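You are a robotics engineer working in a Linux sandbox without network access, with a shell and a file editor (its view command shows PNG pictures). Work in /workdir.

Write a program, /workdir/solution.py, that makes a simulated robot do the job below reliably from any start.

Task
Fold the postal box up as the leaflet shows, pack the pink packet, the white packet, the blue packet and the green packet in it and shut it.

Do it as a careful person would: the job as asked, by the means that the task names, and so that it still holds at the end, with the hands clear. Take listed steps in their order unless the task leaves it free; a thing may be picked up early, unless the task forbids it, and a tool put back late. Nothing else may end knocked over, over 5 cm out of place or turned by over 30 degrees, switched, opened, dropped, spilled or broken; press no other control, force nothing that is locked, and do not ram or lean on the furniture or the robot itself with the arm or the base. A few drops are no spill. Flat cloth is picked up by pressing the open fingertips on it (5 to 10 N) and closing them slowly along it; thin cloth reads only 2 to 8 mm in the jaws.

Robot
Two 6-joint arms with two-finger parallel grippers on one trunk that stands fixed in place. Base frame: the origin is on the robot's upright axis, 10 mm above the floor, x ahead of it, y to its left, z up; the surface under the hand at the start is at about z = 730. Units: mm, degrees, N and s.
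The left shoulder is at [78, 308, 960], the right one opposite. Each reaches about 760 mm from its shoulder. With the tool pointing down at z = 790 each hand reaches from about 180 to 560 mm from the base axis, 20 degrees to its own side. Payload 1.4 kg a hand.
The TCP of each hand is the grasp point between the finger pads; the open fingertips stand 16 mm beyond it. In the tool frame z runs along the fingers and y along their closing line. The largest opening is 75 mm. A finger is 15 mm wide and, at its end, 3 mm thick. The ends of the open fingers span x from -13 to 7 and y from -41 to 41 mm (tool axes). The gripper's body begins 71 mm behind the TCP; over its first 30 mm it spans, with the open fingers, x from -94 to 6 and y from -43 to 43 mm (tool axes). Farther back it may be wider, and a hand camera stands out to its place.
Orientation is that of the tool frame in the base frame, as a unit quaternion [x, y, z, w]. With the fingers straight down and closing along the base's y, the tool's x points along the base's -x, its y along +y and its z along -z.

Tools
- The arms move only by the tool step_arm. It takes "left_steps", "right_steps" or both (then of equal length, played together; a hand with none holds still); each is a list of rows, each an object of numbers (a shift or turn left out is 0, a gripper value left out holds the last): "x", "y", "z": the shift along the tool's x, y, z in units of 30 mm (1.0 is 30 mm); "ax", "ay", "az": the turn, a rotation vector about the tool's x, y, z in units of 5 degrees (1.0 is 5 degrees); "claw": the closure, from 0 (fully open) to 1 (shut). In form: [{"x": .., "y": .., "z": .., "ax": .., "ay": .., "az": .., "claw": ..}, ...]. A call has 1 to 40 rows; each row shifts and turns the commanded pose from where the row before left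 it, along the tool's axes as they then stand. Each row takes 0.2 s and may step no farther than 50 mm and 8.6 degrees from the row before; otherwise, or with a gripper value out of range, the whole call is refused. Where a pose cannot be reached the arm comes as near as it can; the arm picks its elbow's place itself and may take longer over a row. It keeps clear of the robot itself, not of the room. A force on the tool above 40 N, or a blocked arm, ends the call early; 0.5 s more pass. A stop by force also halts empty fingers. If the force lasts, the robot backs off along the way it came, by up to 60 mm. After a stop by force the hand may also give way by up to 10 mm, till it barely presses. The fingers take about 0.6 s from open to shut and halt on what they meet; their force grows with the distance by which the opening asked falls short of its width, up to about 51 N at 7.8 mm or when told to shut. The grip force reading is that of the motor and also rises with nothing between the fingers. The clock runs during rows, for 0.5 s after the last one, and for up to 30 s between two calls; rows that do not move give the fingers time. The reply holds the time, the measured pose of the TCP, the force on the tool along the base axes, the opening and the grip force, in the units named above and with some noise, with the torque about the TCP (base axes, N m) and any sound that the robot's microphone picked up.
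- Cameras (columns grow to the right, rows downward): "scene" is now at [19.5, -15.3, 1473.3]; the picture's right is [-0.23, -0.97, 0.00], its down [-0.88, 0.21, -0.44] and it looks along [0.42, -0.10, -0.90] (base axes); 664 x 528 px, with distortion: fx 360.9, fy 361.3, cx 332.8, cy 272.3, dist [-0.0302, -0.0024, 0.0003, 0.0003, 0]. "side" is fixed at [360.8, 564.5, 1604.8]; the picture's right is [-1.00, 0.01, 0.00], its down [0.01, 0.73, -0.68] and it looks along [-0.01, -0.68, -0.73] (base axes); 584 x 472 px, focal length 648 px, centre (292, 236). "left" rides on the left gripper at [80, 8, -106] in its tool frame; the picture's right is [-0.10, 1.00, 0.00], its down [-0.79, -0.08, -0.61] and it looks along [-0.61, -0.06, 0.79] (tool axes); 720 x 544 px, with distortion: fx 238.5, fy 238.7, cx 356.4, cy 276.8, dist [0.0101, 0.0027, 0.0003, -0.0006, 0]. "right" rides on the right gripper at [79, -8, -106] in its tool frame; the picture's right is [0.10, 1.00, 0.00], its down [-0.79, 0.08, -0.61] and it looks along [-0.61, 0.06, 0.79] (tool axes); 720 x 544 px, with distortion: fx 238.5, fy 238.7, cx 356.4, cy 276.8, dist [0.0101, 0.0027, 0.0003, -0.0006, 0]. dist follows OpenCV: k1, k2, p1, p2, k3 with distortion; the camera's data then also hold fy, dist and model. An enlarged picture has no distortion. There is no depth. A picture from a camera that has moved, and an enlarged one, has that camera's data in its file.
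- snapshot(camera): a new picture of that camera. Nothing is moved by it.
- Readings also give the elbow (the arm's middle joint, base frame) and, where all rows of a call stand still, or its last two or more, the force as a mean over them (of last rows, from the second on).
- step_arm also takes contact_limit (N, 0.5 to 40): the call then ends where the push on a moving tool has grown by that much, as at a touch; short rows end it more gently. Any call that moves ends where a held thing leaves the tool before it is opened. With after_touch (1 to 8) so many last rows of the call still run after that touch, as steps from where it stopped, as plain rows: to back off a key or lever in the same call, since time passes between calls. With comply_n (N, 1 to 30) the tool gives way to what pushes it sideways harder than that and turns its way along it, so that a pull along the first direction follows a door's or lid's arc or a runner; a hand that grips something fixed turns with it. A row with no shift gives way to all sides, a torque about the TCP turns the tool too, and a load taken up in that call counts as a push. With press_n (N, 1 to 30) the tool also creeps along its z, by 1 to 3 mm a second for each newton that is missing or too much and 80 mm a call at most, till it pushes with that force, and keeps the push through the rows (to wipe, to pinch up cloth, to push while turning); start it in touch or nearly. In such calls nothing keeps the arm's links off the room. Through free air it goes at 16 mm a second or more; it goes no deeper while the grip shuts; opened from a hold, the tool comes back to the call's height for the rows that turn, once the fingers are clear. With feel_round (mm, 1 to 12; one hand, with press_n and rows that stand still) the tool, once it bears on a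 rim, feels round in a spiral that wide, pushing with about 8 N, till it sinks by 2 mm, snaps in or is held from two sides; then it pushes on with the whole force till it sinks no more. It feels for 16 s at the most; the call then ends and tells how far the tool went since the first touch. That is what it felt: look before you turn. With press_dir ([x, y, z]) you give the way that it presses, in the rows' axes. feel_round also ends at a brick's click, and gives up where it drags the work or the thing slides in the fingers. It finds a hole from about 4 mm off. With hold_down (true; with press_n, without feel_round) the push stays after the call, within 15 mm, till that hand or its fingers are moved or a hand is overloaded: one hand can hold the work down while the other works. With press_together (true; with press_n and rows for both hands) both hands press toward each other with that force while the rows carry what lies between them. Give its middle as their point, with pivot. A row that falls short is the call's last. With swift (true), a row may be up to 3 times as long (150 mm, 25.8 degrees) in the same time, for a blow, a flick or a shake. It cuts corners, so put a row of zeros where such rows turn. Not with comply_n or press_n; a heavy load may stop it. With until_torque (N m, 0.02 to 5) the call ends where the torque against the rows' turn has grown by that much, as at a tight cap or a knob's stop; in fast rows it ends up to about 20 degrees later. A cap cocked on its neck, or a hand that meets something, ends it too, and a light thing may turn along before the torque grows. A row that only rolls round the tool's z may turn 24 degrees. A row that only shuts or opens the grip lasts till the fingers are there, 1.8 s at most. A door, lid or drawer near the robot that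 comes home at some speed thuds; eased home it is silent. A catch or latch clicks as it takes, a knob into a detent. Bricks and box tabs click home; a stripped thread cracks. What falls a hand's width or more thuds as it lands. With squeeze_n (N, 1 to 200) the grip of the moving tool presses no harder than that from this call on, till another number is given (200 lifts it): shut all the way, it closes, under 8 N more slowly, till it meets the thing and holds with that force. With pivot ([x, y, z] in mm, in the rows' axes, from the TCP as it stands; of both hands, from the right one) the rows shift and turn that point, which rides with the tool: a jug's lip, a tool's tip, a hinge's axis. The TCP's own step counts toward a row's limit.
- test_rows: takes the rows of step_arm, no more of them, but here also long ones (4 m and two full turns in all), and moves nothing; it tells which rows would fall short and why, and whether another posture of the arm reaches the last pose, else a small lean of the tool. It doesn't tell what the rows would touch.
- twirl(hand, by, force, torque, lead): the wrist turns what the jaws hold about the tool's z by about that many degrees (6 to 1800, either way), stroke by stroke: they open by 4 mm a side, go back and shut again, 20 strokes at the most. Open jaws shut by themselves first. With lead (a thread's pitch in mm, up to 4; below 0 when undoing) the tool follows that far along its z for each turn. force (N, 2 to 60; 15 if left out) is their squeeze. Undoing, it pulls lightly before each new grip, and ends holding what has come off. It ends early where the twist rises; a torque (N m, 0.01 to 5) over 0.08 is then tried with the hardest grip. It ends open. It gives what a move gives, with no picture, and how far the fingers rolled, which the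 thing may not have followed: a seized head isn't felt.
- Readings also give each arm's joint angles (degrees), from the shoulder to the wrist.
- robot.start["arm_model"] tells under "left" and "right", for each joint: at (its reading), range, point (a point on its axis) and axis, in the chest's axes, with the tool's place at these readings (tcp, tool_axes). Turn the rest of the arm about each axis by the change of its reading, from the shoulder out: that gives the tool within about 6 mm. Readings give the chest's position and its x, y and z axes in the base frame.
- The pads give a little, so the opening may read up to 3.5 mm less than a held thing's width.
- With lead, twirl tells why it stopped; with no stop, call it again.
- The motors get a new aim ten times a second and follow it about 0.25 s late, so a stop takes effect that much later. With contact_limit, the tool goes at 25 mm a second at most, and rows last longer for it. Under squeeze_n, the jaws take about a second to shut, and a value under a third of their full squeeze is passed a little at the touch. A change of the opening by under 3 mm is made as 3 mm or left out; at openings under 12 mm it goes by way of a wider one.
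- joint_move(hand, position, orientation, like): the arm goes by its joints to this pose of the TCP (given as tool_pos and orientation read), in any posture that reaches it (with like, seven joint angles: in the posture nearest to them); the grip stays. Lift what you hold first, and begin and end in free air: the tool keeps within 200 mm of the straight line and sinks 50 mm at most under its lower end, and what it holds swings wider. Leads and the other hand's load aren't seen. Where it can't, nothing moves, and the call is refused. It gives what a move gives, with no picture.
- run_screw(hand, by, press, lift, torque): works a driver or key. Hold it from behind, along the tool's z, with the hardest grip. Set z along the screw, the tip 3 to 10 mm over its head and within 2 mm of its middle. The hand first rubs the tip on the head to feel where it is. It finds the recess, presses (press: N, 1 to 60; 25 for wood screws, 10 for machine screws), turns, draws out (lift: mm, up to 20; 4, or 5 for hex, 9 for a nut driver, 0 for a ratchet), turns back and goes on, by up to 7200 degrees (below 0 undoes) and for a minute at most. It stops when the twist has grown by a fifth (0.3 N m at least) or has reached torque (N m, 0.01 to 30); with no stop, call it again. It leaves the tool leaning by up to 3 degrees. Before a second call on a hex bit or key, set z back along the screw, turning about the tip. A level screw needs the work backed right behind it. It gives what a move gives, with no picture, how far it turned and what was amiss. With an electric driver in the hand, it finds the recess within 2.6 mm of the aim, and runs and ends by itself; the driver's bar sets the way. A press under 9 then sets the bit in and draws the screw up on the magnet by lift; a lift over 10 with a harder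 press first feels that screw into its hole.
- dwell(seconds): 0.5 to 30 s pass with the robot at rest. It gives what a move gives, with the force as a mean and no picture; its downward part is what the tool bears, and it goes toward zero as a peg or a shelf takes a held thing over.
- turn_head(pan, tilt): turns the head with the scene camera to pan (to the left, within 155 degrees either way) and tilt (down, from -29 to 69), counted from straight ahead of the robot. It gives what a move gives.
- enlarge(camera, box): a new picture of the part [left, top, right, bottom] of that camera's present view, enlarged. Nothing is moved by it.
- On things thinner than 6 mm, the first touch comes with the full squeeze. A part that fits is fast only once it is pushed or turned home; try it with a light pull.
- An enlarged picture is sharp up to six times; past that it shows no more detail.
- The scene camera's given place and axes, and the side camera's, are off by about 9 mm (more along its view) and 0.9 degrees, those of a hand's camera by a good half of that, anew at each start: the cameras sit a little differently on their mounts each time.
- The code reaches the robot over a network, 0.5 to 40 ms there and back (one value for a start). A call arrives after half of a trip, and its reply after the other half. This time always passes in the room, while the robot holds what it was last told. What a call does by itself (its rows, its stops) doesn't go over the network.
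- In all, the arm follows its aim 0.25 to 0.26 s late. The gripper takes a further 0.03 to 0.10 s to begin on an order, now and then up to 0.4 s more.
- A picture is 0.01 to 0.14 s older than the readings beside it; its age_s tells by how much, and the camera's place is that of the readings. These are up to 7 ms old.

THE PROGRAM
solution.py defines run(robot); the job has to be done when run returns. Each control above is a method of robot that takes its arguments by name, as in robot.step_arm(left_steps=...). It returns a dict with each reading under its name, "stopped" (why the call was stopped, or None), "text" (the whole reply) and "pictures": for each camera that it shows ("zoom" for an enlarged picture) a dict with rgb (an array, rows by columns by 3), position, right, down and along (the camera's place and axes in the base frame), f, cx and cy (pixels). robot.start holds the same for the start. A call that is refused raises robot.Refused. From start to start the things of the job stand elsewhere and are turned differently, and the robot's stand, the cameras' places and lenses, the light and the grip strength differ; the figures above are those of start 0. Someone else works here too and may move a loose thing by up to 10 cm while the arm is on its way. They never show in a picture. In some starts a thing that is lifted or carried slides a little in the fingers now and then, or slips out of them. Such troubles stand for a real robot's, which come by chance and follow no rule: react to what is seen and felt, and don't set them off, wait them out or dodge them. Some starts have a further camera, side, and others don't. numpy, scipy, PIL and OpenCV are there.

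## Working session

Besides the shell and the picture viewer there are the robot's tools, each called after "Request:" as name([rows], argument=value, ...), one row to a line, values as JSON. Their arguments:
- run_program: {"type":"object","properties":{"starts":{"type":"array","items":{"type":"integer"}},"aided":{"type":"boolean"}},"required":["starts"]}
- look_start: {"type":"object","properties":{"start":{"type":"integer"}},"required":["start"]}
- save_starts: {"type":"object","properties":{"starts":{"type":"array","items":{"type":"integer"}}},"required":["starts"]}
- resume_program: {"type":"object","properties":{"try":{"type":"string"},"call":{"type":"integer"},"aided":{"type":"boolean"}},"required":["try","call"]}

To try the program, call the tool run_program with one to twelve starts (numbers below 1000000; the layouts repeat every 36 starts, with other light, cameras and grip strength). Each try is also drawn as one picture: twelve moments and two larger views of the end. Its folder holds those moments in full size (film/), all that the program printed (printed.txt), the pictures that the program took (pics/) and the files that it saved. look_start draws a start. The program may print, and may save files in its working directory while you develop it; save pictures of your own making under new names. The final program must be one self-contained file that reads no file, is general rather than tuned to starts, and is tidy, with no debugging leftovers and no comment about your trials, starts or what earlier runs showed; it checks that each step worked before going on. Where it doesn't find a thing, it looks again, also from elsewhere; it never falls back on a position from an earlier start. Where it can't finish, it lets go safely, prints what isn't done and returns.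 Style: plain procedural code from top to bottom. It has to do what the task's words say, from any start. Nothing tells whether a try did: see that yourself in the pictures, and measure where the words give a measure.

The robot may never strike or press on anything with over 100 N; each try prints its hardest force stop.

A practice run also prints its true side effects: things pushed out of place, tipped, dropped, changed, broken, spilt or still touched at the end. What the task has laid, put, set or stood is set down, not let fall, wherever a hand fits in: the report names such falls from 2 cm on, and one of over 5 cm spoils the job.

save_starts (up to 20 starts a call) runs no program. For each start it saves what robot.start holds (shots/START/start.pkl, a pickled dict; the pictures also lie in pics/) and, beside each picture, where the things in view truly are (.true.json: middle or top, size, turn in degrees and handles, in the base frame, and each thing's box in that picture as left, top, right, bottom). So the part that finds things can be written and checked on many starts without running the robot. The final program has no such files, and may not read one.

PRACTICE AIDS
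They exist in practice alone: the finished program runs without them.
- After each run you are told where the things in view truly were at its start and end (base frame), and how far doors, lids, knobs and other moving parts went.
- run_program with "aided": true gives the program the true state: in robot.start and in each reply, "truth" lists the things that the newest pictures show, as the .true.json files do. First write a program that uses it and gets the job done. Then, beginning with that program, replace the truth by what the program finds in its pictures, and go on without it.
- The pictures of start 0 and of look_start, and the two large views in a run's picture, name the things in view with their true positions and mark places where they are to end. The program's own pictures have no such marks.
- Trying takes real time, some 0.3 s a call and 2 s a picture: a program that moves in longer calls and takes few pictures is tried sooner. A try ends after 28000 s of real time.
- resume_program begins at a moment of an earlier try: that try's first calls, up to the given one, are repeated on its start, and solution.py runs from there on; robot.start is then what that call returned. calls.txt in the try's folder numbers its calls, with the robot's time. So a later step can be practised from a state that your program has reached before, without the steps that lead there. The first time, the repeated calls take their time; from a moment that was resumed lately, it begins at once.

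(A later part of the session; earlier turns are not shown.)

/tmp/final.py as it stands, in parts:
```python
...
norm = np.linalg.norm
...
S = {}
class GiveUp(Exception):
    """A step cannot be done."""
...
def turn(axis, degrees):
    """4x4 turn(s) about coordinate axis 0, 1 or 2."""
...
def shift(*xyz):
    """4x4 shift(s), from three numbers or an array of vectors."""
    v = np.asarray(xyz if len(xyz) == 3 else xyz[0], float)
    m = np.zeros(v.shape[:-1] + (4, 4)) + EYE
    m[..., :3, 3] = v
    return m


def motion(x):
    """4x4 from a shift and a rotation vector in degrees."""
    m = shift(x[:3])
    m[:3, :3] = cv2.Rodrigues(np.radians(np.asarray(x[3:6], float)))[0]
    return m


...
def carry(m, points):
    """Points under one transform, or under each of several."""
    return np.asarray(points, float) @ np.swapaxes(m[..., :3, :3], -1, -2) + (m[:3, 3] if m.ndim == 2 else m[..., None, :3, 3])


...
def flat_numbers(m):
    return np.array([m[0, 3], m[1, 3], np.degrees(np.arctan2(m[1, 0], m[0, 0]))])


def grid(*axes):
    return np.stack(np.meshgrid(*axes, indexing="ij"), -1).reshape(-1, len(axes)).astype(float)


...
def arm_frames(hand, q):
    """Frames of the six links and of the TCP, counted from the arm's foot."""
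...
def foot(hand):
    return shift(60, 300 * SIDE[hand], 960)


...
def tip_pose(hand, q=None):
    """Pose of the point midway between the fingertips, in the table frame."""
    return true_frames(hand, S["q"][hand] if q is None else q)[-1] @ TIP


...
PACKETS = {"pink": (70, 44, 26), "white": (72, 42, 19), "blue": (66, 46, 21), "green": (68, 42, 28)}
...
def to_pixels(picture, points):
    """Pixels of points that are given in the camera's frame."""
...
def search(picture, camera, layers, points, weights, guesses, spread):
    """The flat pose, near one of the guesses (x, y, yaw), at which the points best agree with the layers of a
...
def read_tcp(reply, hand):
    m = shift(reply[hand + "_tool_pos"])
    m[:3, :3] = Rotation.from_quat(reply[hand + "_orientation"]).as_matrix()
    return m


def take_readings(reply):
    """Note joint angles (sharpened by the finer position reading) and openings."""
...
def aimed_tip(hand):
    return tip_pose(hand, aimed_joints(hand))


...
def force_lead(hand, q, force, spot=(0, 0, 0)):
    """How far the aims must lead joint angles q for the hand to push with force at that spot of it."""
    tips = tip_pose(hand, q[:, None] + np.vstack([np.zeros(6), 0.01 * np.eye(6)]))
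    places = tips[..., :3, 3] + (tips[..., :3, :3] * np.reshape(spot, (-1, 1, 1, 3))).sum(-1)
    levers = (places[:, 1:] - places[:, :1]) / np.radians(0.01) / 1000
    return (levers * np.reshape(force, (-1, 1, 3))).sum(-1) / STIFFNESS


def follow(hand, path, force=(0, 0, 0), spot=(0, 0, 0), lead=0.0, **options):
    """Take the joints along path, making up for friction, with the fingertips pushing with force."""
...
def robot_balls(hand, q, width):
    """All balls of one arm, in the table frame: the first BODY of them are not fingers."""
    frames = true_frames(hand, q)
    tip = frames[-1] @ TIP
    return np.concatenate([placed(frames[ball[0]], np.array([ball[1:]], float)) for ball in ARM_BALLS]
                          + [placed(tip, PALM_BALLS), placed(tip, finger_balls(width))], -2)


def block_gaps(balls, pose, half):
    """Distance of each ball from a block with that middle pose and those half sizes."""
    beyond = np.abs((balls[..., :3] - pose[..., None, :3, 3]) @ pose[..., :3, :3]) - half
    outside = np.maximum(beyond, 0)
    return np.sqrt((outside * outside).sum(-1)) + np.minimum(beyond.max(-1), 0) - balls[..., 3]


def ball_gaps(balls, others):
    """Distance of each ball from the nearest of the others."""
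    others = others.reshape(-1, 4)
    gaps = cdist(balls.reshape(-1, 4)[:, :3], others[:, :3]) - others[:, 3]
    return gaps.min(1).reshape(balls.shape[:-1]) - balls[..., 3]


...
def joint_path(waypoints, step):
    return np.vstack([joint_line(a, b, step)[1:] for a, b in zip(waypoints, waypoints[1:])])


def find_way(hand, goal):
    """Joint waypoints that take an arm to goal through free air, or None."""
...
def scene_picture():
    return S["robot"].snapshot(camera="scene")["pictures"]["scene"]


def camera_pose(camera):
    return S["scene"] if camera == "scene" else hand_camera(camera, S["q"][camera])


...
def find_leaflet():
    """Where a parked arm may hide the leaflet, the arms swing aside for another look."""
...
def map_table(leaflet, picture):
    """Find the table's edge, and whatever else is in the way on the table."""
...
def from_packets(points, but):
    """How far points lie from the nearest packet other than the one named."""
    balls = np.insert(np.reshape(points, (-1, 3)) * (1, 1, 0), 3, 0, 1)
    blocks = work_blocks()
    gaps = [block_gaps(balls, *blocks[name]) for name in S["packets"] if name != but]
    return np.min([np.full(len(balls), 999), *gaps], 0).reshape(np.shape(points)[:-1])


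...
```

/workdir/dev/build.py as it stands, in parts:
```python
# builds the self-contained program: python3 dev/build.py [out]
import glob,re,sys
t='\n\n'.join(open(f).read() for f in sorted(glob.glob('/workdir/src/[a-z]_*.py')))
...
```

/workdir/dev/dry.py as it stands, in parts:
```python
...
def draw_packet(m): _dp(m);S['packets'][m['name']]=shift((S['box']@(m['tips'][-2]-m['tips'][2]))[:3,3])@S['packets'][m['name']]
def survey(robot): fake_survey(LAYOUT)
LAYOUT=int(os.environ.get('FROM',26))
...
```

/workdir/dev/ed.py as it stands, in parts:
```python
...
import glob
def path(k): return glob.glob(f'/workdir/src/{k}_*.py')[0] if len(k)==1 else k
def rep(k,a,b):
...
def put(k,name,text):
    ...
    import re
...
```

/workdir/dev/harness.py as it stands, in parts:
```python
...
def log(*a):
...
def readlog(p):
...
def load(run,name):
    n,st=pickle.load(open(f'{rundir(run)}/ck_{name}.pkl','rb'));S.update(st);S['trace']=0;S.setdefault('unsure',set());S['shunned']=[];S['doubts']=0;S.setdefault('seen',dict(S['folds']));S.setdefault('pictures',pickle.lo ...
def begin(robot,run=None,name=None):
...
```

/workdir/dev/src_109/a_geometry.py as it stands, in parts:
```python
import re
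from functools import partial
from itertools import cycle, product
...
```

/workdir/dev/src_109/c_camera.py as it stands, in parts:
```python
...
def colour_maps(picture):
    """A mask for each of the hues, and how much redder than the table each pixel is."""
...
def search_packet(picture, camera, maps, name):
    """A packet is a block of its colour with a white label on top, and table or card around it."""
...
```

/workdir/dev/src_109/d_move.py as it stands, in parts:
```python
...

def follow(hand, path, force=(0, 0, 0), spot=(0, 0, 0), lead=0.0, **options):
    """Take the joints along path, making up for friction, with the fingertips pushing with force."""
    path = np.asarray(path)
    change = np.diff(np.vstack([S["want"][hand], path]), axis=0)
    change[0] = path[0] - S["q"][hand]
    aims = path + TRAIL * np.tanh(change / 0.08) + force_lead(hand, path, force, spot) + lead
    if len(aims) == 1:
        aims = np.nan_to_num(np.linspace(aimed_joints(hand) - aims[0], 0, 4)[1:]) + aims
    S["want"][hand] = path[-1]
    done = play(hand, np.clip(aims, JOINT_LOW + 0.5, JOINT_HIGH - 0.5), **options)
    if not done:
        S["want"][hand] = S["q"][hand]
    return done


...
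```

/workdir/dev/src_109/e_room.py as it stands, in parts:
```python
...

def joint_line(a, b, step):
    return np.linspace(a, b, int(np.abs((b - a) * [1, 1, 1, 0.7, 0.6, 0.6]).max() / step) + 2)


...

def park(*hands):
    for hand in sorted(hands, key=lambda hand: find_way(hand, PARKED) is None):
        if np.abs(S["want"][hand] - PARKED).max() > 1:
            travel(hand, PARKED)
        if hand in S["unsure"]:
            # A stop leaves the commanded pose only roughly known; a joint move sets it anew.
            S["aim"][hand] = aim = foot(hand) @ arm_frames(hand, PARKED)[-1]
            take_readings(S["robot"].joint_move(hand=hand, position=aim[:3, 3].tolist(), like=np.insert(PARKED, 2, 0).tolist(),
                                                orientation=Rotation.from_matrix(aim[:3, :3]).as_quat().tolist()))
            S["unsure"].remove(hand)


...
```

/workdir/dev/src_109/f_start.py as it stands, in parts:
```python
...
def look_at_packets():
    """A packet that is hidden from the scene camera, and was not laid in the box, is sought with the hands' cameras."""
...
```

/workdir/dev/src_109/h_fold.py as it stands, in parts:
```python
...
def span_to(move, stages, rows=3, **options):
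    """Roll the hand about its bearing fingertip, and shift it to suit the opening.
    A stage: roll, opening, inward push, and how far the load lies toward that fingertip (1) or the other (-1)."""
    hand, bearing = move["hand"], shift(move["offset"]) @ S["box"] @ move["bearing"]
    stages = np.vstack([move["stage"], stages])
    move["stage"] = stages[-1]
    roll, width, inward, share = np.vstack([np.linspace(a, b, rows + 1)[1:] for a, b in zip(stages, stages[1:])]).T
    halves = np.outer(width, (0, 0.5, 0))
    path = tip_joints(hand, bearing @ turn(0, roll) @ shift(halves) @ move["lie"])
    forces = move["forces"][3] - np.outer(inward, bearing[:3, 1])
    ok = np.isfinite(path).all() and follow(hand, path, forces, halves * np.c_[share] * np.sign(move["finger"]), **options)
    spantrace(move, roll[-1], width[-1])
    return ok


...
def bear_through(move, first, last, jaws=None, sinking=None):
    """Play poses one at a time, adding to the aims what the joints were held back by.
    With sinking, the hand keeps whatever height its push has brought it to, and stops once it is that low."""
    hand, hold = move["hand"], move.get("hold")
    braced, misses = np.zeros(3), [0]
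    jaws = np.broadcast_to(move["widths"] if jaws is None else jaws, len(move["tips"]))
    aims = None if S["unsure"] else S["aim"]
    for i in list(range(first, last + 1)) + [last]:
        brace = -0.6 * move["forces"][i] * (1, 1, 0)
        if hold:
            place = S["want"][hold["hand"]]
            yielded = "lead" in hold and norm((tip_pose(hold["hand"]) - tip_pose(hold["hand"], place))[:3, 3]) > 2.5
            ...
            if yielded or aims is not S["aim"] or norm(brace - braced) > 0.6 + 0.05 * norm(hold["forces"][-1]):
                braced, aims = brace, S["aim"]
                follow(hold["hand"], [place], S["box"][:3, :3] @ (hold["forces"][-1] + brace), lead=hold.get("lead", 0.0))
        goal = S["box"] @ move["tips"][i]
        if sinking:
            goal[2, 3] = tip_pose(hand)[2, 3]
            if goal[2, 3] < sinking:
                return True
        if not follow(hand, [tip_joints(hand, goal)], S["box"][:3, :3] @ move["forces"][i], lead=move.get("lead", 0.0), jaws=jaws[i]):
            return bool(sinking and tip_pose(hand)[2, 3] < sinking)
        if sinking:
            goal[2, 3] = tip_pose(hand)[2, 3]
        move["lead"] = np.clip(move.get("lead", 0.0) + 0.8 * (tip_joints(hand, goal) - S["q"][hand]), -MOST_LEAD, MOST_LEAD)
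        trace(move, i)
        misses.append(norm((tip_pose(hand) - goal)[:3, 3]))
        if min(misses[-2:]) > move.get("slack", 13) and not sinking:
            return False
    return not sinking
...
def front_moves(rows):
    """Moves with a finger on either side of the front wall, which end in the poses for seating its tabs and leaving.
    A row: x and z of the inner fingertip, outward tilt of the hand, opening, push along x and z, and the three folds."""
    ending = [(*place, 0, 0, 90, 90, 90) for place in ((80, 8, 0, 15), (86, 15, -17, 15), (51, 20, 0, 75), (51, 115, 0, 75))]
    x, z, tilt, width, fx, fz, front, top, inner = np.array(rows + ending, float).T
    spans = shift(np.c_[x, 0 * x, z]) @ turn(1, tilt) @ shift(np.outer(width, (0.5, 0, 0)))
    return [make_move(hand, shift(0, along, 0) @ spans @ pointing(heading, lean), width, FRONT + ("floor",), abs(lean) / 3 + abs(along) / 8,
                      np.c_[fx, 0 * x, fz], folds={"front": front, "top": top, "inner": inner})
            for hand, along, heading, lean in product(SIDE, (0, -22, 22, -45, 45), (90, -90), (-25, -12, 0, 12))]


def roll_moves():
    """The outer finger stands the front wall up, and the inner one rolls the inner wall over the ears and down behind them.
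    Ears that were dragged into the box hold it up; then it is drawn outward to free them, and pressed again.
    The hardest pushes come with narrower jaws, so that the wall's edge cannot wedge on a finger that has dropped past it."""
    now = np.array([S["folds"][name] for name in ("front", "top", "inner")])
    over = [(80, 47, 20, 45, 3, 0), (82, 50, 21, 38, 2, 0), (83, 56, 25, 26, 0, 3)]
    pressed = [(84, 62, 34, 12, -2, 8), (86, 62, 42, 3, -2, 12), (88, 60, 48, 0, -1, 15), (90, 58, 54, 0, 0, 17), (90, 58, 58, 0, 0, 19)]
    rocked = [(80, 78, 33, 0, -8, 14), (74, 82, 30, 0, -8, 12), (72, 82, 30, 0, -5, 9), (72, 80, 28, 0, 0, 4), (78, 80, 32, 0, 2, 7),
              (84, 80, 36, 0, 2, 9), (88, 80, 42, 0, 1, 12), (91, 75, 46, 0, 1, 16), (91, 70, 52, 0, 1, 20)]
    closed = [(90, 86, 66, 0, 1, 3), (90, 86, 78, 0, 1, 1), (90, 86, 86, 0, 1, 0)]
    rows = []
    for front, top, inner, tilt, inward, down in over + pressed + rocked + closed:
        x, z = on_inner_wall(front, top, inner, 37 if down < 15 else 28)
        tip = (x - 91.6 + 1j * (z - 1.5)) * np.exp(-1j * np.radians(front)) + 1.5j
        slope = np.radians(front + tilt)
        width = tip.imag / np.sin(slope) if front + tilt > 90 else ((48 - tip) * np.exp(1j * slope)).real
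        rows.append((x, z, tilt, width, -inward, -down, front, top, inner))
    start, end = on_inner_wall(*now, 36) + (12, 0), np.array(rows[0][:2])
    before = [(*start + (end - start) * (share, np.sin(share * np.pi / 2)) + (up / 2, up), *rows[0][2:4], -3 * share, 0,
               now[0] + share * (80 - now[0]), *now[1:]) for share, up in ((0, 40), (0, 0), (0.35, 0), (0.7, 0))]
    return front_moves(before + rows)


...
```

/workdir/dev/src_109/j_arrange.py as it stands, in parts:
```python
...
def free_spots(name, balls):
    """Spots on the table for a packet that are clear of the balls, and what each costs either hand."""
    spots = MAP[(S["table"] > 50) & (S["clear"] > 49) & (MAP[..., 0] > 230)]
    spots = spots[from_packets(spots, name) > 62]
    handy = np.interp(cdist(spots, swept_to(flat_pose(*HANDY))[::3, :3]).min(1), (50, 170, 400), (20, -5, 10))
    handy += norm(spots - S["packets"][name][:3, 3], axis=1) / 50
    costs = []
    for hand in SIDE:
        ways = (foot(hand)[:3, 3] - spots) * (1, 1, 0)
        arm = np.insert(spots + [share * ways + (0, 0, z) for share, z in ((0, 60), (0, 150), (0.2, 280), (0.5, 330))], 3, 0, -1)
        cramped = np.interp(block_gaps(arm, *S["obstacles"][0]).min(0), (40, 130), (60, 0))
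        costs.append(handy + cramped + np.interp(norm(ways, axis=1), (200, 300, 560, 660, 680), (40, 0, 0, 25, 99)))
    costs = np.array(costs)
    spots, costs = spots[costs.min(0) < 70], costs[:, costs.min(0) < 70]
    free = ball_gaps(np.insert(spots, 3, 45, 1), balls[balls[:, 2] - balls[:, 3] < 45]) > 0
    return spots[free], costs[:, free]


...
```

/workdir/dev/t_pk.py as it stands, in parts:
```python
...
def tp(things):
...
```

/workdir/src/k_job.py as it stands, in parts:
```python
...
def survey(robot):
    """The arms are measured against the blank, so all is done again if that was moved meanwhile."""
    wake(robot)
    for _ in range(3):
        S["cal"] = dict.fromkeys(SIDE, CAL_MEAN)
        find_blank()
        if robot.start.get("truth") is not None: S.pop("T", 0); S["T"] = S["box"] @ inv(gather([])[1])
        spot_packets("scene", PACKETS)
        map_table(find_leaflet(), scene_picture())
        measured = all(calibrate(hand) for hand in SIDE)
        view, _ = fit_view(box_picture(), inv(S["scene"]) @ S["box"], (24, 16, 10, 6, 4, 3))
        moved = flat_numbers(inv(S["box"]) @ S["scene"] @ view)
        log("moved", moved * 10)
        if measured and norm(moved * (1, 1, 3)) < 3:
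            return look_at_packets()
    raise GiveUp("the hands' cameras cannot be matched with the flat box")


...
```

```bash
cd /workdir/dev && cat > t_jump.py <<'EOF'
from t_pk import *
import re
res=[]
for d in sorted(sum((glob.glob(f'/workdir/runs/{p}*') for p in sys.argv[1:]),[])):
    r=tuple(d.split('/')[-1].split('_start'))
    if not os.path.exists(d+'/o.txt'): continue
    o=open(d+'/o.txt').read();L=None
    for m in list(re.finditer(r'\[(\d+)\] roll (\w+)',o))[:5]:
        if not os.path.exists(f'{d}/ck_{m[1]}.pkl'): continue
        load(r,m[1]);h=m[2];a=int(m[1]);L=L or readlog(r);aim=S['aim'][h];z0=99
        for n,c,k,rp in L:
            if a<n<a+45 and 'left_tool_pos' in rp:
                for row in k.get(h+'_steps',()): aim=aim@motion([row.get(x,0.)*s for x,s in ROW_UNITS.items()])
                take_readings(rp);z=tip_pose(h)[2,3];S['aim'][h]=aim
                if z<31:
                    f=re.search(r'at (\d+) N',rp['stopped'] or '');res.append((round(aimed_tip(h)[2,3]),f"{z0:.0f}>{z:.0f}"+(f'!{f[1]}N' if f else '')));break
                if rp['stopped']: aim=read_tcp(rp,h)
                z0=z
print(*[f'{a}:{b}' for a,b in sorted(res)])
EOF
python3 t_jump.py 098 10; grep -H "passed its limit" ../runs/{09,10}*/o.txt | sed 's/.*runs\/\(.*\)\/o.txt:\(\[[0-9]*\]\).*(\(.\).* hand).* at \([0-9]*\) N.*/\1\2\3 \4/' | tr '\n' ';'
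```

```text
-43:43>7!40N -42:45>8!141N -32:36>7 -31:37>9!44N -29:43>7 -27:40>6 -24:39>6 -23:42>5 -21:43>4 -20:39>8 -20:46>23 -17:41>15 -17:41>3 -16:36>5 -16:38>4 -14:39>7!40N -12:44>23 -11:40>31 -11:40>7 -10:42>21 -9:36>16 -5:32>6 -4:34>9 -1:37>10 -1:49>26 0:37>10 1:39>14 2:48>29 9:41>23 10:41>26 13:51>27 14:32>22 14:48>22 15:47>21 16:45>27 16:47>25 20:44>31
090_start37[242]r 45;090_start37[820]r 40;090_start37[1113]r 48;090_start62[157]r 40;092_start62[163]r 40;092_start62[267]r 40;092_start62[295]r 44;092_start62[318]r 47;092_start62[337]r 40;092_start62[359]l 40;093_start62[153]r 40;093_start62[170]r 40;093_start62[186]r 40;098_start41[249]r 40;101_start41[608]l 40;103_start57[752]l 40;103_start60[677]l 44;103_start60[1290]l 58;103_start72[113]r 40;104_start41[580]l 62;104_start41[597]l 47;105_start41[603]l 40;106_start121[112]r 40;108_start116[829]l 42;108_start116[898]r 52;108_start121[113]r 40;108_start121[232]r 40;108_start135[231]r 40;109_start110[593]l 40;109_start110[601]r 40;109_start114[554]l 53;109_start116[628]r 40;109_start116[643]l 40;109_start147[120]r 40;109_start176[171]r 40;109_start176[663]l 141;
```

```bash
cd /workdir/dev && cat > e_.py <<'EOF'
from ed import *
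rep('d','''def follow(hand, path, force=(0, 0, 0), spot=(0, 0, 0), lead=0.0, **options):
    """Take the joints along path, making up for friction, with the fingertips pushing with force."""''','''def follow(hand, path, force=(0, 0, 0), spot=(0, 0, 0), lead=0.0, lowest=-np.inf, **options):
    """Take the joints along path, making up for friction, with the fingertips pushing with force.
    Where that aims them below lowest, they push down that much less."""''')
rep('d','''    if len(aims) == 1:
''','''    if (below := lowest - tip_pose(hand, aims[-1])[2, 3]) > 0:
        easing = force_lead(hand, path, (0, 0, 5), spot)
        aims += easing * below / (tip_pose(hand, aims[-1] + easing[-1]) - tip_pose(hand, aims[-1]))[2, 3]
    if len(aims) == 1:
''')
rep('h','''lead=move.get("lead", 0.0), jaws=jaws[i]):''','''lead=move.get("lead", 0.0),
                      lowest=-3 if sinking else -np.inf, jaws=jaws[i]):''')
rep('h','''and stops once it is that low."""''','''and stops once it is that low.
    It is then not aimed far below the table, which it would strike when the card gives way."""''')
rep('h','''    pressed = [(84, 62, 34, 12, -2, 8), (86, 62, 42, 3, -2, 12), (88, 60, 48, 0, -1, 15), (90, 58, 54, 0, 0, 17), (90, 58, 58, 0, 0, 19)]
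    rocked = [(80, 78, 33, 0, -8, 14), (74, 82, 30, 0, -8, 12), (72, 82, 30, 0, -5, 9), (72, 80, 28, 0, 0, 4), (78, 80, 32, 0, 2, 7),
              (84, 80, 36, 0, 2, 9), (88, 80, 42, 0, 1, 12), (91, 75, 46, 0, 1, 16), (91, 70, 52, 0, 1, 20)]
''','''    pressed = [(84, 62, 34, 15, -2, 8), (86, 62, 42, 12, -2, 11), (88, 60, 48, 11, 1, 12), (90, 58, 52, 10, 4, 14), (91, 58, 54, 9, 7, 14)]
    rocked = [(80, 78, 33, 9, -8, 12), (74, 82, 30, 9, -8, 11), (72, 82, 30, 10, -5, 9), (72, 80, 28, 12, 0, 4), (78, 80, 32, 13, 2, 7),
              (84, 80, 36, 12, 3, 9), (88, 80, 42, 11, 4, 12), (91, 75, 46, 10, 6, 14), (91, 70, 52, 9, 10, 14)]
''')
rep('h','37 if down < 15 else 28','37 if down < 12 else 31')
rep('h','(86, 15, -17, 15)','(86, 13.5, -17, 15)')
EOF
python3 e_.py; grep "lift\|land\|look" ../runs/109_start159/o.txt | tr '\n' ';' | cut -c1-600; echo; python3 t_calls.py 109 159 cal 123 137 left_side q | cut -c1-110
```

```text
[83] lift right 59.4;[87] land [-0.7  0.5  0.8];[99] look [ 448. -266.  103.] err [ 0.1 -0.5 -0.1] 0.92 1.00 LS 1/0;[99] lift right 59.8;[103] land [-0.6  0.6  0.6];[117] look [ 446. -267.  103.] err [-0.3 -0.6  0.1] 0.92 1.00 LS 11/12;[117] lift right 59.8;[121] land [-1.1  2.1  0.8];

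123 r 5 12 [   4. -120.   -3.] w64 F [-1. -5. 23.] q [ 13.  65.  56.  59.  89. -90.] 
124 r 3 11 [   4. -119.   -5.] w64 F [-1.  0. 24.] q [ 13.  67.  53.  61.  89. -90.] 
125 r 4 15 [   3. -119.   -2.] w64 F [-0. -5. 23.] q [ 13.  63.  60.  55.  89. -90.] 
126 r 4 22 [   3. -117.    0.] w63 F [-1. -6. 23.] q [ 13.  57.  72.  44.  89. -90.] 
127 r 4 34 [   4. -112.    5.] w61 F [-1. -5. 22.] q [ 13.  48.  89.  27.  89. -89.] 
128 r 4 47 [   4. -109.    8.] w57 F [-0. -5. 20.] q [ 13.  42. 104.   9.  89. -89.] 
129 r 4 47 [   6. -107.    9.] w44 F [-2. -9. 16.] q [ 13.  39. 116. -10.  89. -89.] 
130 r 4 18 [   4. -115.   24.] w39 F [-1.  3.  4.] q [ 13.  40. 127. -36.  89. -89.] stopped in row 4 (
131 r 13 16 [   8. -110.   -7.] w69 F [-0.  7. 28.] q [ 13.  66.  55.  61.  88. -89.] 
132 r 4 17 [   7. -111.    4.] w70 F [-2. 13.  5.] q [ 13.  67.  51.  66.  88. -89.] 
133 r 10 17 [   4. -117.   41.] w70 F [ 1.  2. -2.] q [ 13.  66.  44.  73.  89. -90.] 
134 r 0 17 [   4. -118.   41.] w70 F [ 1.  1. -1.] q [ 13.  66.  44.  73.  89. -90.] 
135 r 28 nan [-183.  212.  306.] w70 F [-5. -4.  5.] q [-40.   7.  77.  88.  94.   2.] 
136 r 2 nan [-183.  212.  306.] w70 F [-4. -3.  4.] q [-40.   7.  77.  88.  94.   2.] 
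137 r 2 nan [-183.  212.  306.] w70 F [ 4.  4. -6.] q [-39.   7.  77.  88.  95.   3.] 
```

```bash
cd /workdir/dev && cat > e_.py <<'EOF'
from ed import *
put('e','travel','''
def settle(hand):
    """A stop leaves the commanded pose only roughly known; a joint move on the spot sets it anew."""
    q = np.clip(S["q"][hand], JOINT_LOW + 3, JOINT_HIGH - 3)
    aim = foot(hand) @ arm_frames(hand, q)[-1]
    with suppress(S["robot"].Refused):
        take_readings(S["robot"].joint_move(hand=hand, position=aim[:3, 3].tolist(), like=np.insert(q, 2, 0).tolist(),
                                            orientation=Rotation.from_matrix(aim[:3, :3]).as_quat().tolist()))
        S["aim"][hand], S["want"][hand] = aim, q
        S["unsure"].remove(hand)
    log("settle", hand in S["unsure"], np.abs(S["q"][hand] - q).max())


def travel(hand, goal):
    """Take an arm to joint angles goal through free air."""
    for _ in range(3):
        if hand in S["unsure"]:
            settle(hand)
        way = find_way(hand, goal)
        if way is None:
            break
        if follow(hand, joint_path([S["q"][hand], *way], 5)):
            return
    raise GiveUp(f"the {hand} arm finds no free way")
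''')
put('e','park','''
def park(*hands):
    for hand in sorted(hands, key=lambda hand: find_way(hand, PARKED) is None):
        if np.abs(S["want"][hand] - PARKED).max() > 2:
            travel(hand, PARKED)
''')
rep('a','from functools','from contextlib import suppress\nfrom functools')
rep('h','''    forces = move["forces"][3] - np.outer(inward, bearing[:3, 1])
''','''    press = np.minimum(-move["forces"][3][2], np.interp(roll, (10, 35), (26, 20)))
    forces = -np.outer(press, (0, 0, 1)) - np.outer(inward, bearing[:3, 1])
''')
EOF
python3 e_.py; sed -i "s/if k in('land','CHECKPOINT','pinch')/if k in('land','CHECKPOINT','pinch') or (k=='settle' and r[:7] in('False 0','False 1'))/" s; grep -v "faint left\|faint right\|land\|CHECK" ../runs/109_start177/o.txt | grep -n "aside\|put \|faint\|there\|draw" | cut -d: -f2 | sed 's/  */ /g' | head -24 | tr '\n' ';'; sed -n '/^def spot_packets(/,$p' ../src/f_start.py; sed -n '/^def from_packets/,/^def [a-z_]*(/p' ../src/i_pack.py
```

```text
[302] aside white [493.8 -41. -10.3] right [ 240. -670. -64.1] 23;[305] there white [ 2.1 1.5 179.5] ;[312] put white 41.5 [-1.5 2.8 -0.6];[316] aside green [ 574.7 -224.4 130.4] right [ 240. -670. -64.1] 26;[319] there green [-5.1 -4.3 0.8] ;[325] put green 41.7 [-2.4 2. 16.8];[329] faint scene green 46;[333] faint scene green 41;[336] faint scene green 37;[339] faint scene green 37;[342] faint scene green 38;[345] faint scene green 37;[348] faint scene green 46;[352] faint scene green 38;[355] faint scene green 32;[358] faint scene green 20;[468] faint scene green 46;[471] faint scene green 42;[474] faint scene green 38;[477] faint scene green 46;[480] faint scene green 46;[483] faint scene green 38;[486] faint scene green 38;[490] faint scene green 43;def spot_packets(camera, names, least=0.5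):
    """Note where a camera sees the named packets. Gives those that it misses."""
    picture = S["robot"].snapshot(camera=camera)["pictures"][camera]
    maps = colour_maps(picture)
    finds = {name: search_packet(picture, camera_pose(camera), maps, name) for name in names}
    S["packets"].update({name: pose for name, (pose, agreement) in finds.items() if agreement > least})
    if any(a < 0.6 for _, a in finds.values()): log("faint", camera, *[f"{n} {100 * a:.0f}" for n, (_, a) in finds.items() if a < 0.6])
    return [name for name in names if finds[name][1] <= least]


def look_at_packets():
    """A packet that is hidden from the scene camera, and was not laid in the box, is sought with the hands' cameras."""
    park(*SIDE)
    missed = [name for name in spot_packets("scene", PACKETS) if name not in S["packets"] or not is_packed(name)]
    for hand in SIDE:
        for q in view_poses(hand)[::2] if missed else ():
            if missed and find_way(hand, q):
                travel(hand, q)
                missed = spot_packets("scene", spot_packets(hand, missed))
        park(hand)
    if lost := set(missed) - set(S["packets"]):
        raise GiveUp(f"the {min(lost)} packet is not in sight")
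def from_packets(points, but):
    """How far points lie from the nearest packet other than the one named."""
    balls = np.insert(np.reshape(points, (-1, 3)) * (1, 1, 0), 3, 0, 1)
    blocks = work_blocks()
    gaps = [block_gaps(balls, *blocks[name]) for name in S["packets"] if name != but]
    return np.min([np.full(len(balls), 999), *gaps], 0).reshape(np.shape(points)[:-1])


def free_slots(name):
```

```bash
cd /workdir/dev && sed -n '/^def search(/,/^def search_box/p;/^def search_packet(/,/^def search_leaflet/p;/^def colour_maps(/,/^def free_edges/p' ../src/c_camera.py; cat > q_.py <<'EOF'
from t_pk import *
r=(109,177);load(r,'cal');ims=[]
for n,c,k,rp in readlog(r):
    if 313<=n<=329 and c=='snapshot' and k['camera']=='scene':
        p=rp['pictures']['scene'];m=colour_maps(p);print(n,[(x,flat_numbers(a).round(),round(b,2)) for x in ('white','green') for a,b in [search_packet(p,S['scene'],m,x)]],{k:flat_numbers(v[0]).round() for k,v in tp(rp['truth']).items() if k in('white','green')});ims.append(p['rgb'][130:470,250:])
cv2.imwrite('/tmp/a.png',cv2.resize(ims[0],None,fx=2,fy=2)[...,::-1])
EOF
python3 q_.py
```

```text
def colour_maps(picture):
    """A mask for each of the hues, and how much redder than the table each pixel is."""
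    rgb = cv2.GaussianBlur(picture["rgb"].astype(np.float32), (0, 0), 0.8) + 2
    logs = np.log(np.dstack([rgb[..., :2] / rgb[..., 1:], rgb[..., 1]]))
    green = (logs[..., 1] - logs[..., 0] > 0.25) & (logs[..., 0] < -0.1) & (logs[..., 2] > 3)
    table = np.median(logs[green], 0) if green.mean() > 0.02 else np.float32([-0.25, 0.14, 4.4])
    red, yellow, light = np.moveaxis(logs - table, -1, 0)
    maps = {name: np.float32((np.hypot(red - a, yellow - b) < spread) & (light > least))
            for name, (a, b, spread, least) in HUES.items()}
    return {**maps, "redness": rgb[..., 0] - np.exp(table[0]) * rgb[..., 1], "light": light}


def free_edges(poses):
def search(picture, camera, layers, points, weights, guesses, spread):
    """The flat pose, near one of the guesses (x, y, yaw), at which the points best agree with the layers of a
    picture, each point having a weight for each layer. Also gives the agreement."""
    rng = np.random.default_rng(0)
    layers = np.atleast_3d(cv2.GaussianBlur(np.dstack(layers), (0, 0), 1))
    for shrink in 0.65 ** np.arange(8):
        scores = np.concatenate([
            sample(layers, to_pixels(picture, carry(inv(camera) @ flat_pose(*some.T), points))).reshape(len(some), -1)
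            @ np.ravel(weights) for some in np.array_split(guesses, len(guesses) // 500 + 1)])
        best = guesses[np.argsort(-scores)[:12]]
        guesses = np.vstack([best, *best + rng.normal(size=(25, len(best), 3)) * spread * shrink])
    return flat_pose(*best[0]), scores.max()


def search_box(picture, maps, guesses):
def search_packet(picture, camera, maps, name):
    """A packet is a block of its colour with a white label on top, and table or card around it."""
    half = np.array(PACKETS[name]) / 2
    points = grid(np.arange(-55, 56, 5), np.arange(-45, 46, 5), [half[2]])
    beyond = (np.abs(points[:, :2]) - half[:2]).max(1)
    label = (np.abs(points[:, :2]) < (17, 12)).all(1)
    body, ring = (beyond < 0) & ~label, (beyond > 3) & (beyond < 18)
    points[label, 2] *= 2
    weights = np.c_[body / body.sum() - ring / ring.sum() + 0.3 * (name != "white") * label / label.sum(), 0.5 * label / label.sum(), ring / ring.sum() - body / body.sum()]
    spots = grid(np.arange(100, 900, 5), np.arange(-750, 750, 5), [half[2]]).reshape(160, 300, 3)
    ground = maps["table"] + maps["card"]
    steep = norm(spots - camera[:3, 3], axis=-1) < 1.9 * camera[2, 3]
    plan = steep * sample(maps[name], to_pixels(picture, carry(inv(camera), spots)))
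    blob = (cv2.blur(plan, (11, 11)) - cv2.blur(plan, (25, 25)))[::2, ::2].ravel()
    guesses = np.vstack([grid([x], [y], np.arange(0, 180, 20)) for x, y, _ in spots[::2, ::2].reshape(-1, 3)[np.argsort(-blob)[:160]]])
    return search(picture, camera, [maps[name], maps["white"], ground], points, weights / 2.5, guesses, (4, 4, 9))


def search_leaflet(picture, maps):
316 [('white', array([ 324., -540.,   28.]), np.float64(0.63)), ('green', array([ 575., -224.,  130.]), np.float64(0.65))] {'white': array([ 238., -668.,  115.]), 'green': array([ 579., -227.,  -48.])}
329 [('white', array([ 324., -540.,   26.]), np.float64(0.62)), ('green', array([615.,   2.,  80.]), np.float64(0.46))] {'white': array([ 245., -693.,  120.]), 'green': array([ 239., -674.,  -62.])}
```

View /tmp/a.png

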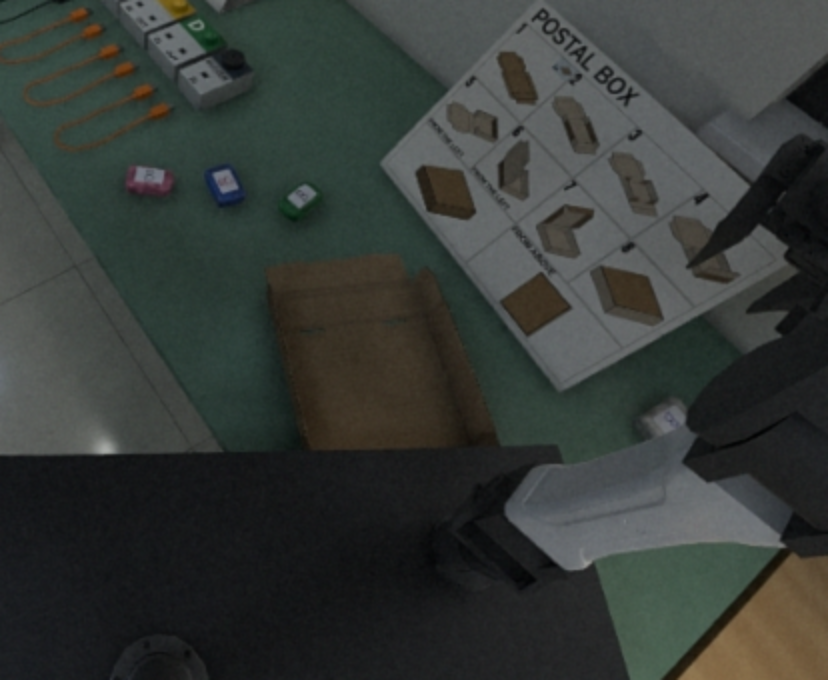

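```bash
cd /workdir/dev && grep -n "obstacles" ../src/f_start.py | cut -c1-150; cat > e_.py <<'EOF'
from ed import *
rep('e','def joint_line(a, b, step):','''def sight_gaps(camera, points, count=len(ARM_BALLS)):
    """Millimetres by which a camera's lines of sight to points clear the leaflet and the first count balls of each arm."""
    lines = np.insert(np.linspace(points, camera[:3, 3], 40)[:32], 3, 0, -1)
    arms = np.vstack([robot_balls(hand, S["q"][hand], 75)[:count] for hand in SIDE])
    return np.min([ball_gaps(lines, arms)] + [block_gaps(lines, *block) for block in S["obstacles"]], (0, 1))


def joint_line(a, b, step):''')
rep('c','''    guesses = np.vstack([grid([x], [y], np.arange(0, 180, 20)) for x, y, _ in spots[::2, ::2].reshape(-1, 3)[np.argsort(-blob)[:160]]])
''','''    spots = spots[::2, ::2].reshape(-1, 3)[np.argsort(-blob)[:1500]]
    spots = spots[np.argsort(sight_gaps(camera, spots) < 5, kind="stable")[:160]]
    guesses = np.vstack([grid([x], [y], np.arange(0, 180, 20)) for x, y, _ in spots])
''')
rep('j','''    spots = MAP[(S["table"] > 50) & (S["clear"] > 49) & (MAP[..., 0] > 230)]
    spots = spots[from_packets(spots, name) > 62]
''','''    spots = S["spots"][from_packets(S["spots"], name) > 62]
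''')
rep('k','''            return look_at_packets()
''','''            look_at_packets()
            spots = MAP[(S["table"] > 50) & (S["clear"] > 49) & (MAP[..., 0] > 230)]
            S["spots"] = spots[sight_gaps(S["scene"], spots, BODY) > 12]
            return
''')
EOF
python3 e_.py; cat >> harness.py <<'EOF'
def mkspots():
    q=S['q'];S['q']=dict.fromkeys(SIDE,PARKED);spots = MAP[(S["table"] > 50) & (S["clear"] > 49) & (MAP[..., 0] > 230)]
    S["spots"] = spots[sight_gaps(S.get("scene",shift(20,-15,740)), spots, BODY) > 12];S['q']=q;return spots
EOF
sed -i 's/def survey(robot): fake_survey(LAYOUT)/def survey(robot): fake_survey(LAYOUT);mkspots()/' dry.py; sed -i "s/;S\['doubts'\]=0;/;S['doubts']=0;'spots' in st or 'clear' not in st or mkspots();/" harness.py
cat >> q_.py <<'EOF'
sp=mkspots();im=cv2.resize(p['rgb'],None,fx=2,fy=2)
for pts,col in ((sp,(255,0,0)),(S['spots'],(0,255,0))):
    for x,y in 2*to_pixels(p,carry(inv(S['scene']),pts)): cv2.circle(im,(int(x),int(y)),1,col,-1)
cv2.imwrite('/tmp/a.png',im[200:800,450:,::-1])
EOF
python3 q_.py
```

```text
7:    S.update(robot=robot, pictures=start["pictures"], q={}, width={}, unsure=set(), shunned=[], doubts=0, seen={}, packets={}, obstacles=[], folds=d
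79:    S["obstacles"] = [(leaflet @ turn(0, 60) @ shift(0, 152, -60), (210, 152, 60))]
316 [('white', array([622.,   2.,  78.]), np.float64(0.52)), ('green', array([ 575., -224.,  130.]), np.float64(0.65))] {'white': array([ 238., -668.,  115.]), 'green': array([ 579., -227.,  -48.])}
329 [('white', array([622.,   2.,  80.]), np.float64(0.52)), ('green', array([615.,   2.,  80.]), np.float64(0.46))] {'white': array([ 245., -693.,  120.]), 'green': array([ 239., -674.,  -62.])}
```

View /tmp/a.png

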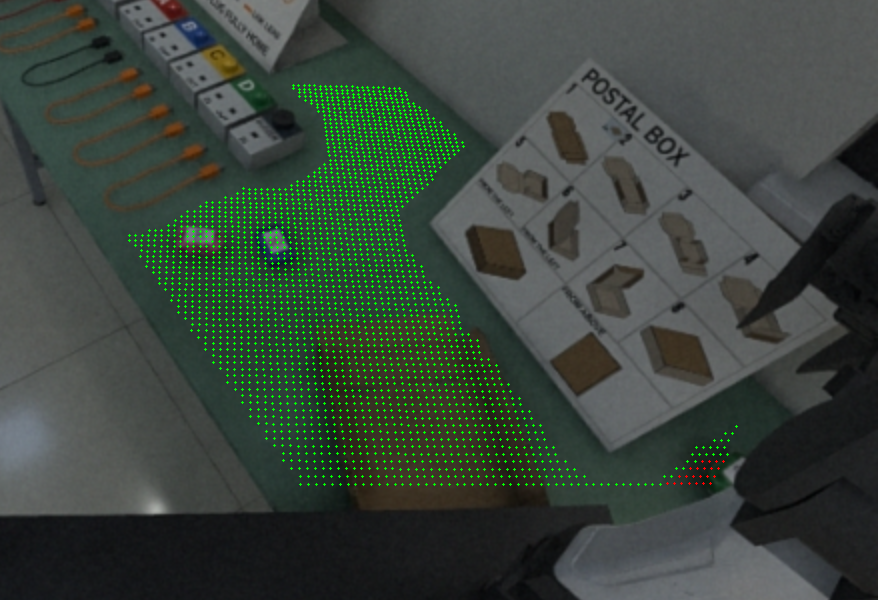

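```bash
cd /workdir/dev && cat > e_.py <<'EOF'
from ed import *
put('f','spot_packets','''
def spot_packets(camera, names, least=0.5):
    """Note where a camera sees the named packets. Gives those that it misses. Of two that are seen in one place, the likelier counts."""
    picture = S["robot"].snapshot(camera=camera)["pictures"][camera]
    maps, missed = colour_maps(picture), list(names)
    finds = {name: search_packet(picture, camera_pose(camera), maps, name) for name in names}
    for name, (pose, agreement) in sorted(finds.items(), key=lambda find: -find[1][1]):
        if agreement > least and all(norm((pose - other)[:3, 3]) > 30 for key, other in S["packets"].items() if key not in missed):
            S["packets"][name] = pose
            missed.remove(name)
    if any(a < 0.6 for _, a in finds.values()): log("faint", camera, *[f"{n} {100 * a:.0f}" for n, (_, a) in finds.items() if a < 0.6])
    return missed
''')
rep('k','''        spot_packets("scene", PACKETS)
        map_table(find_leaflet(), scene_picture())''','''        leaflet = find_leaflet()
        spot_packets("scene", PACKETS)
        map_table(leaflet, scene_picture())''')
EOF
python3 e_.py; sed -n '/^def find_leaflet(/,/^def map_table/p' ../src/f_start.py | head -24; cd ..; cp dev/whole.py solution.py; dev/dryall 33 15 23 8; python3 dev/build.py /tmp/final.py
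```

```text
def find_leaflet():
    """Where a parked arm may hide the leaflet, the arms swing aside for another look."""
    finds = []
    for swing in (PARKED[0], -100, 10):
        for hand in SIDE:
            follow(hand, joint_line(S["want"][hand], np.r_[swing, PARKED[1:]], 4)[1:])
        picture = scene_picture()
        finds.append(search_leaflet(picture, colour_maps(picture)))
        log("leaflet", flat_numbers(finds[-1][0]), finds[-1][1] * 100)
        if finds[-1][1] > 1.1:
            break
    park(*SIDE)
    return max(finds, key=lambda find: find[1])[0]


def map_table(leaflet, picture):
8 169 s place 8 tow 7 aside 3 draw 1 low lead20 push21 roll27 | ok ['12']
15 65 s place 5 tow 5 aside 1 draw 0 low push1 lead18 push24 | ok ['12']
23 80 s place 7 tow 5 aside 3 draw 3 low push14 lead20 shut23 | ok ['12']
33 160 s place 7 tow 7 aside 5 draw 0 low push6 push20 lead26 | ok ['12']
2209 lines []
```

```bash
cd /workdir/dev && cat > e_.py <<'EOF'
from ed import *
rep('f','''    S["obstacles"] = [(leaflet @ turn(0, 60) @ shift(0, 152, -60), (210, 152, 60))]
''','')
rep('f','''    return max(finds, key=lambda find: find[1])[0]


def map_table''','''    leaflet = max(finds, key=lambda find: find[1])[0]
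    S["obstacles"] = [(leaflet @ turn(0, 60) @ shift(0, 152, -60), (210, 152, 60))]
    return leaflet


def map_table''')
EOF
sed -n '/^def map_table(/,/^def view_poses/p' ../src/f_start.py | head -4 | cut -c1-160; python3 e_.py; grep -n "map_table\|obstacles" fakesurvey.py | cut -c1-200; cd ..; for s in 116 117; do dev/s 109 $s | sed -n '3,7p' | sed 's/ \(there\|grip\|put\) [a-z]* [^a-z]*\(left\|right\)\?[-0-9 ]*//g; s/way [0-9 ]*//g' | cut -c1-620; done
```

```text
def map_table(leaflet, picture):
    """Find the table's edge, and whatever else is in the way on the table."""
    maps = colour_maps(picture)
    S["obstacles"] = [(leaflet @ turn(0, 60) @ shift(0, 152, -60), (210, 152, 60))]
13:    print(s,f'{a[1]:.2f} {b[1]:.2f} {norm((a[0]-b[0])[:3,3]):.0f}',end=' | ');map_table(max(a,b,key=lambda x:x[1])[0],p)
 place[370 -110 66] 42 tow LS 82; liftL51 inner 12; liftL51 ; pushL41 front 42 top 16/2 inner 19/30; leadL21 front 39 inner 24 RFE 74/79; rollL31 STOPPED@628 stopped in row 2 right hand: the force on the tool passed its limit at 40 N the readings a seat 14 2 69 STOPPED@643 stopped in row 4 left hand: the force on the tool passed its limit at 40 N the readings ar seat 15 7 68 seat 13 1 71 seat 13 1 73 front 90 top 78/74 inner 102; heard: click click rail [90 2 48] 81 front 90 inner 102/97; <5@680 1535s>
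 place[370 -70 72] 39 tow  RS 89; liftR41  flap 1; liftR42  flap 17; liftR47  flap 36; nipR51  flap 56; place[370 -30 102] 31 tow front 90; liftR46 RW 3; liftR47 RW 5; liftR31 RW 5; liftR27 RW 22; liftR43 RW 37; nipR59 flap 58/53 RW 70; nipR59 flap 58/53 RW 88; liftR59 flap 59/53 LW 0; liftR59 STOPPED@927 stopped in row 4 right hand: the arm was blocked hand on something outside; the commanded  flap 59/53 LW 8; liftR57 STOPPED@947 stopped in row 4 right hand: the arm was blocked; the commanded pose is now the measured o flap 59/53 LW 17; liftR55 flap 59/53 LW 24/30; liftR57 flap 59/53 LW 51; nipR58 flap 59/53 LW 
 pushR32 flap 59/53 LBE 94; leadR40 back 16/12 lid 0 flap 59/54; place[430 30 78] 2 tow [pink] front 87 flap 58/54 ERR[-3.1 -1.2 -1.]@1068; pushR23 front 84/90 back 32/23 lid 0 LBE 100/93 LW 96/90 ERR[-4.1 -1.6 -0.6]@1084; <7@1084 2249s>
 faint scene pink 57 place[410 -50 78] 37 faint scene pink 57 tow front 81/90 back 31/23 RS 89 RBE 92/84 LBE 107/93 LW 94/90 ERR[-9.9 -0.2 -2.5]@1095;there pink [2 -0 1] there white [-0 0 -0] place[410 -50 60] 16 tow front 85/90 RBE 89/85 LBE 101/93 LW 94/90 ERR[-4.1 -0.5 -0.5]@1139; tow front 84/90 RBE 91/85 LBE 101/92 LW 96/90 ERR[-5.4 -1.4 -0.6]@1147;grip blue right 24 46 place[411 -55 60] -101 draw green 44 [602 -61 118] [581 -115 16]place[470 10 48] 6 tow front 78/90 RBE 103/85 LW 96/90 ERR[-10.6 -1.1 -1.4]@1187; tow front 78/90 RS 89 RBE 103/85 LW 97/90 ERR[-11.2 -1.3 -0.7]@1195;grip green right 11 41 faint
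 shutR8 back 93/88 lid 90/94 flap 39/86 RW 82/88 LBE 83/90 LW 97/90; <12@1274 2650s>
 LS 83; RS 81; liftL40 inner 9; liftL39 inner 20; pushL41 front 47 top 6/1 inner 20; place[430 10 72] 22 tow  RS 83; leadL18 front 35 inner 21; rollL42 STOPPED@620 out of reach approached as far as the arm can: row 1 row 1: the arm cant take that pose fr seat 14 4 77 heard: click click seat 14 4 79 front 90 inner 102 LBE 91/87; <5@647 1242s>
 liftR59 flap 0; liftR59 flap 19/15 LBE 91/87; liftR59 flap 29/25 LBE 91/86; liftR59 flap 40; nipR59 flap 55/51; place[510 30 60] 40 tow flap 55/51 RS 89; liftR48 flap 55/51 RW 24; liftR58 RW 35; nipR59 RW 70; nipR59 RW 91; place[410 50 72] 44 tow flap 55/51 RS 89; liftR59 flap 55/51 LW 0; liftR59 LW 17; liftR59 LW 27/31; liftR59 LW 21/44; liftR59 LW 12/53; liftR53 LW 12/53; liftR52 LW 10/53; liftR46 LW 10/53; liftR42 LW 11/53; liftR42 LW 10/54; liftR34 LW 10/54; liftR32 flap 55/51 LW 11/54; liftR31 flap 55/51 LW 12/54; place[390 -10 78] 40 tow RS 89 LW 12/54; liftR47 LW 58; nipR58 LW 92; <6@1098 1966s>
 leadR38 back 13 lid 0 RBE 92/83; pushR29 back 28 lid 0 RBE 90/83; <7@1147 2055s>
grip pink left 57 43 there white [1 -1 -0] place[430 10 78] 19 tow front 90;grip blue left 23 46 there green [-0 -3 -4] s>
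 shutR39 back 88 lid 91 flap 56/86 RBE 84/90 RW 107/91 LBE 85/90; <12@1274 2315s>
```

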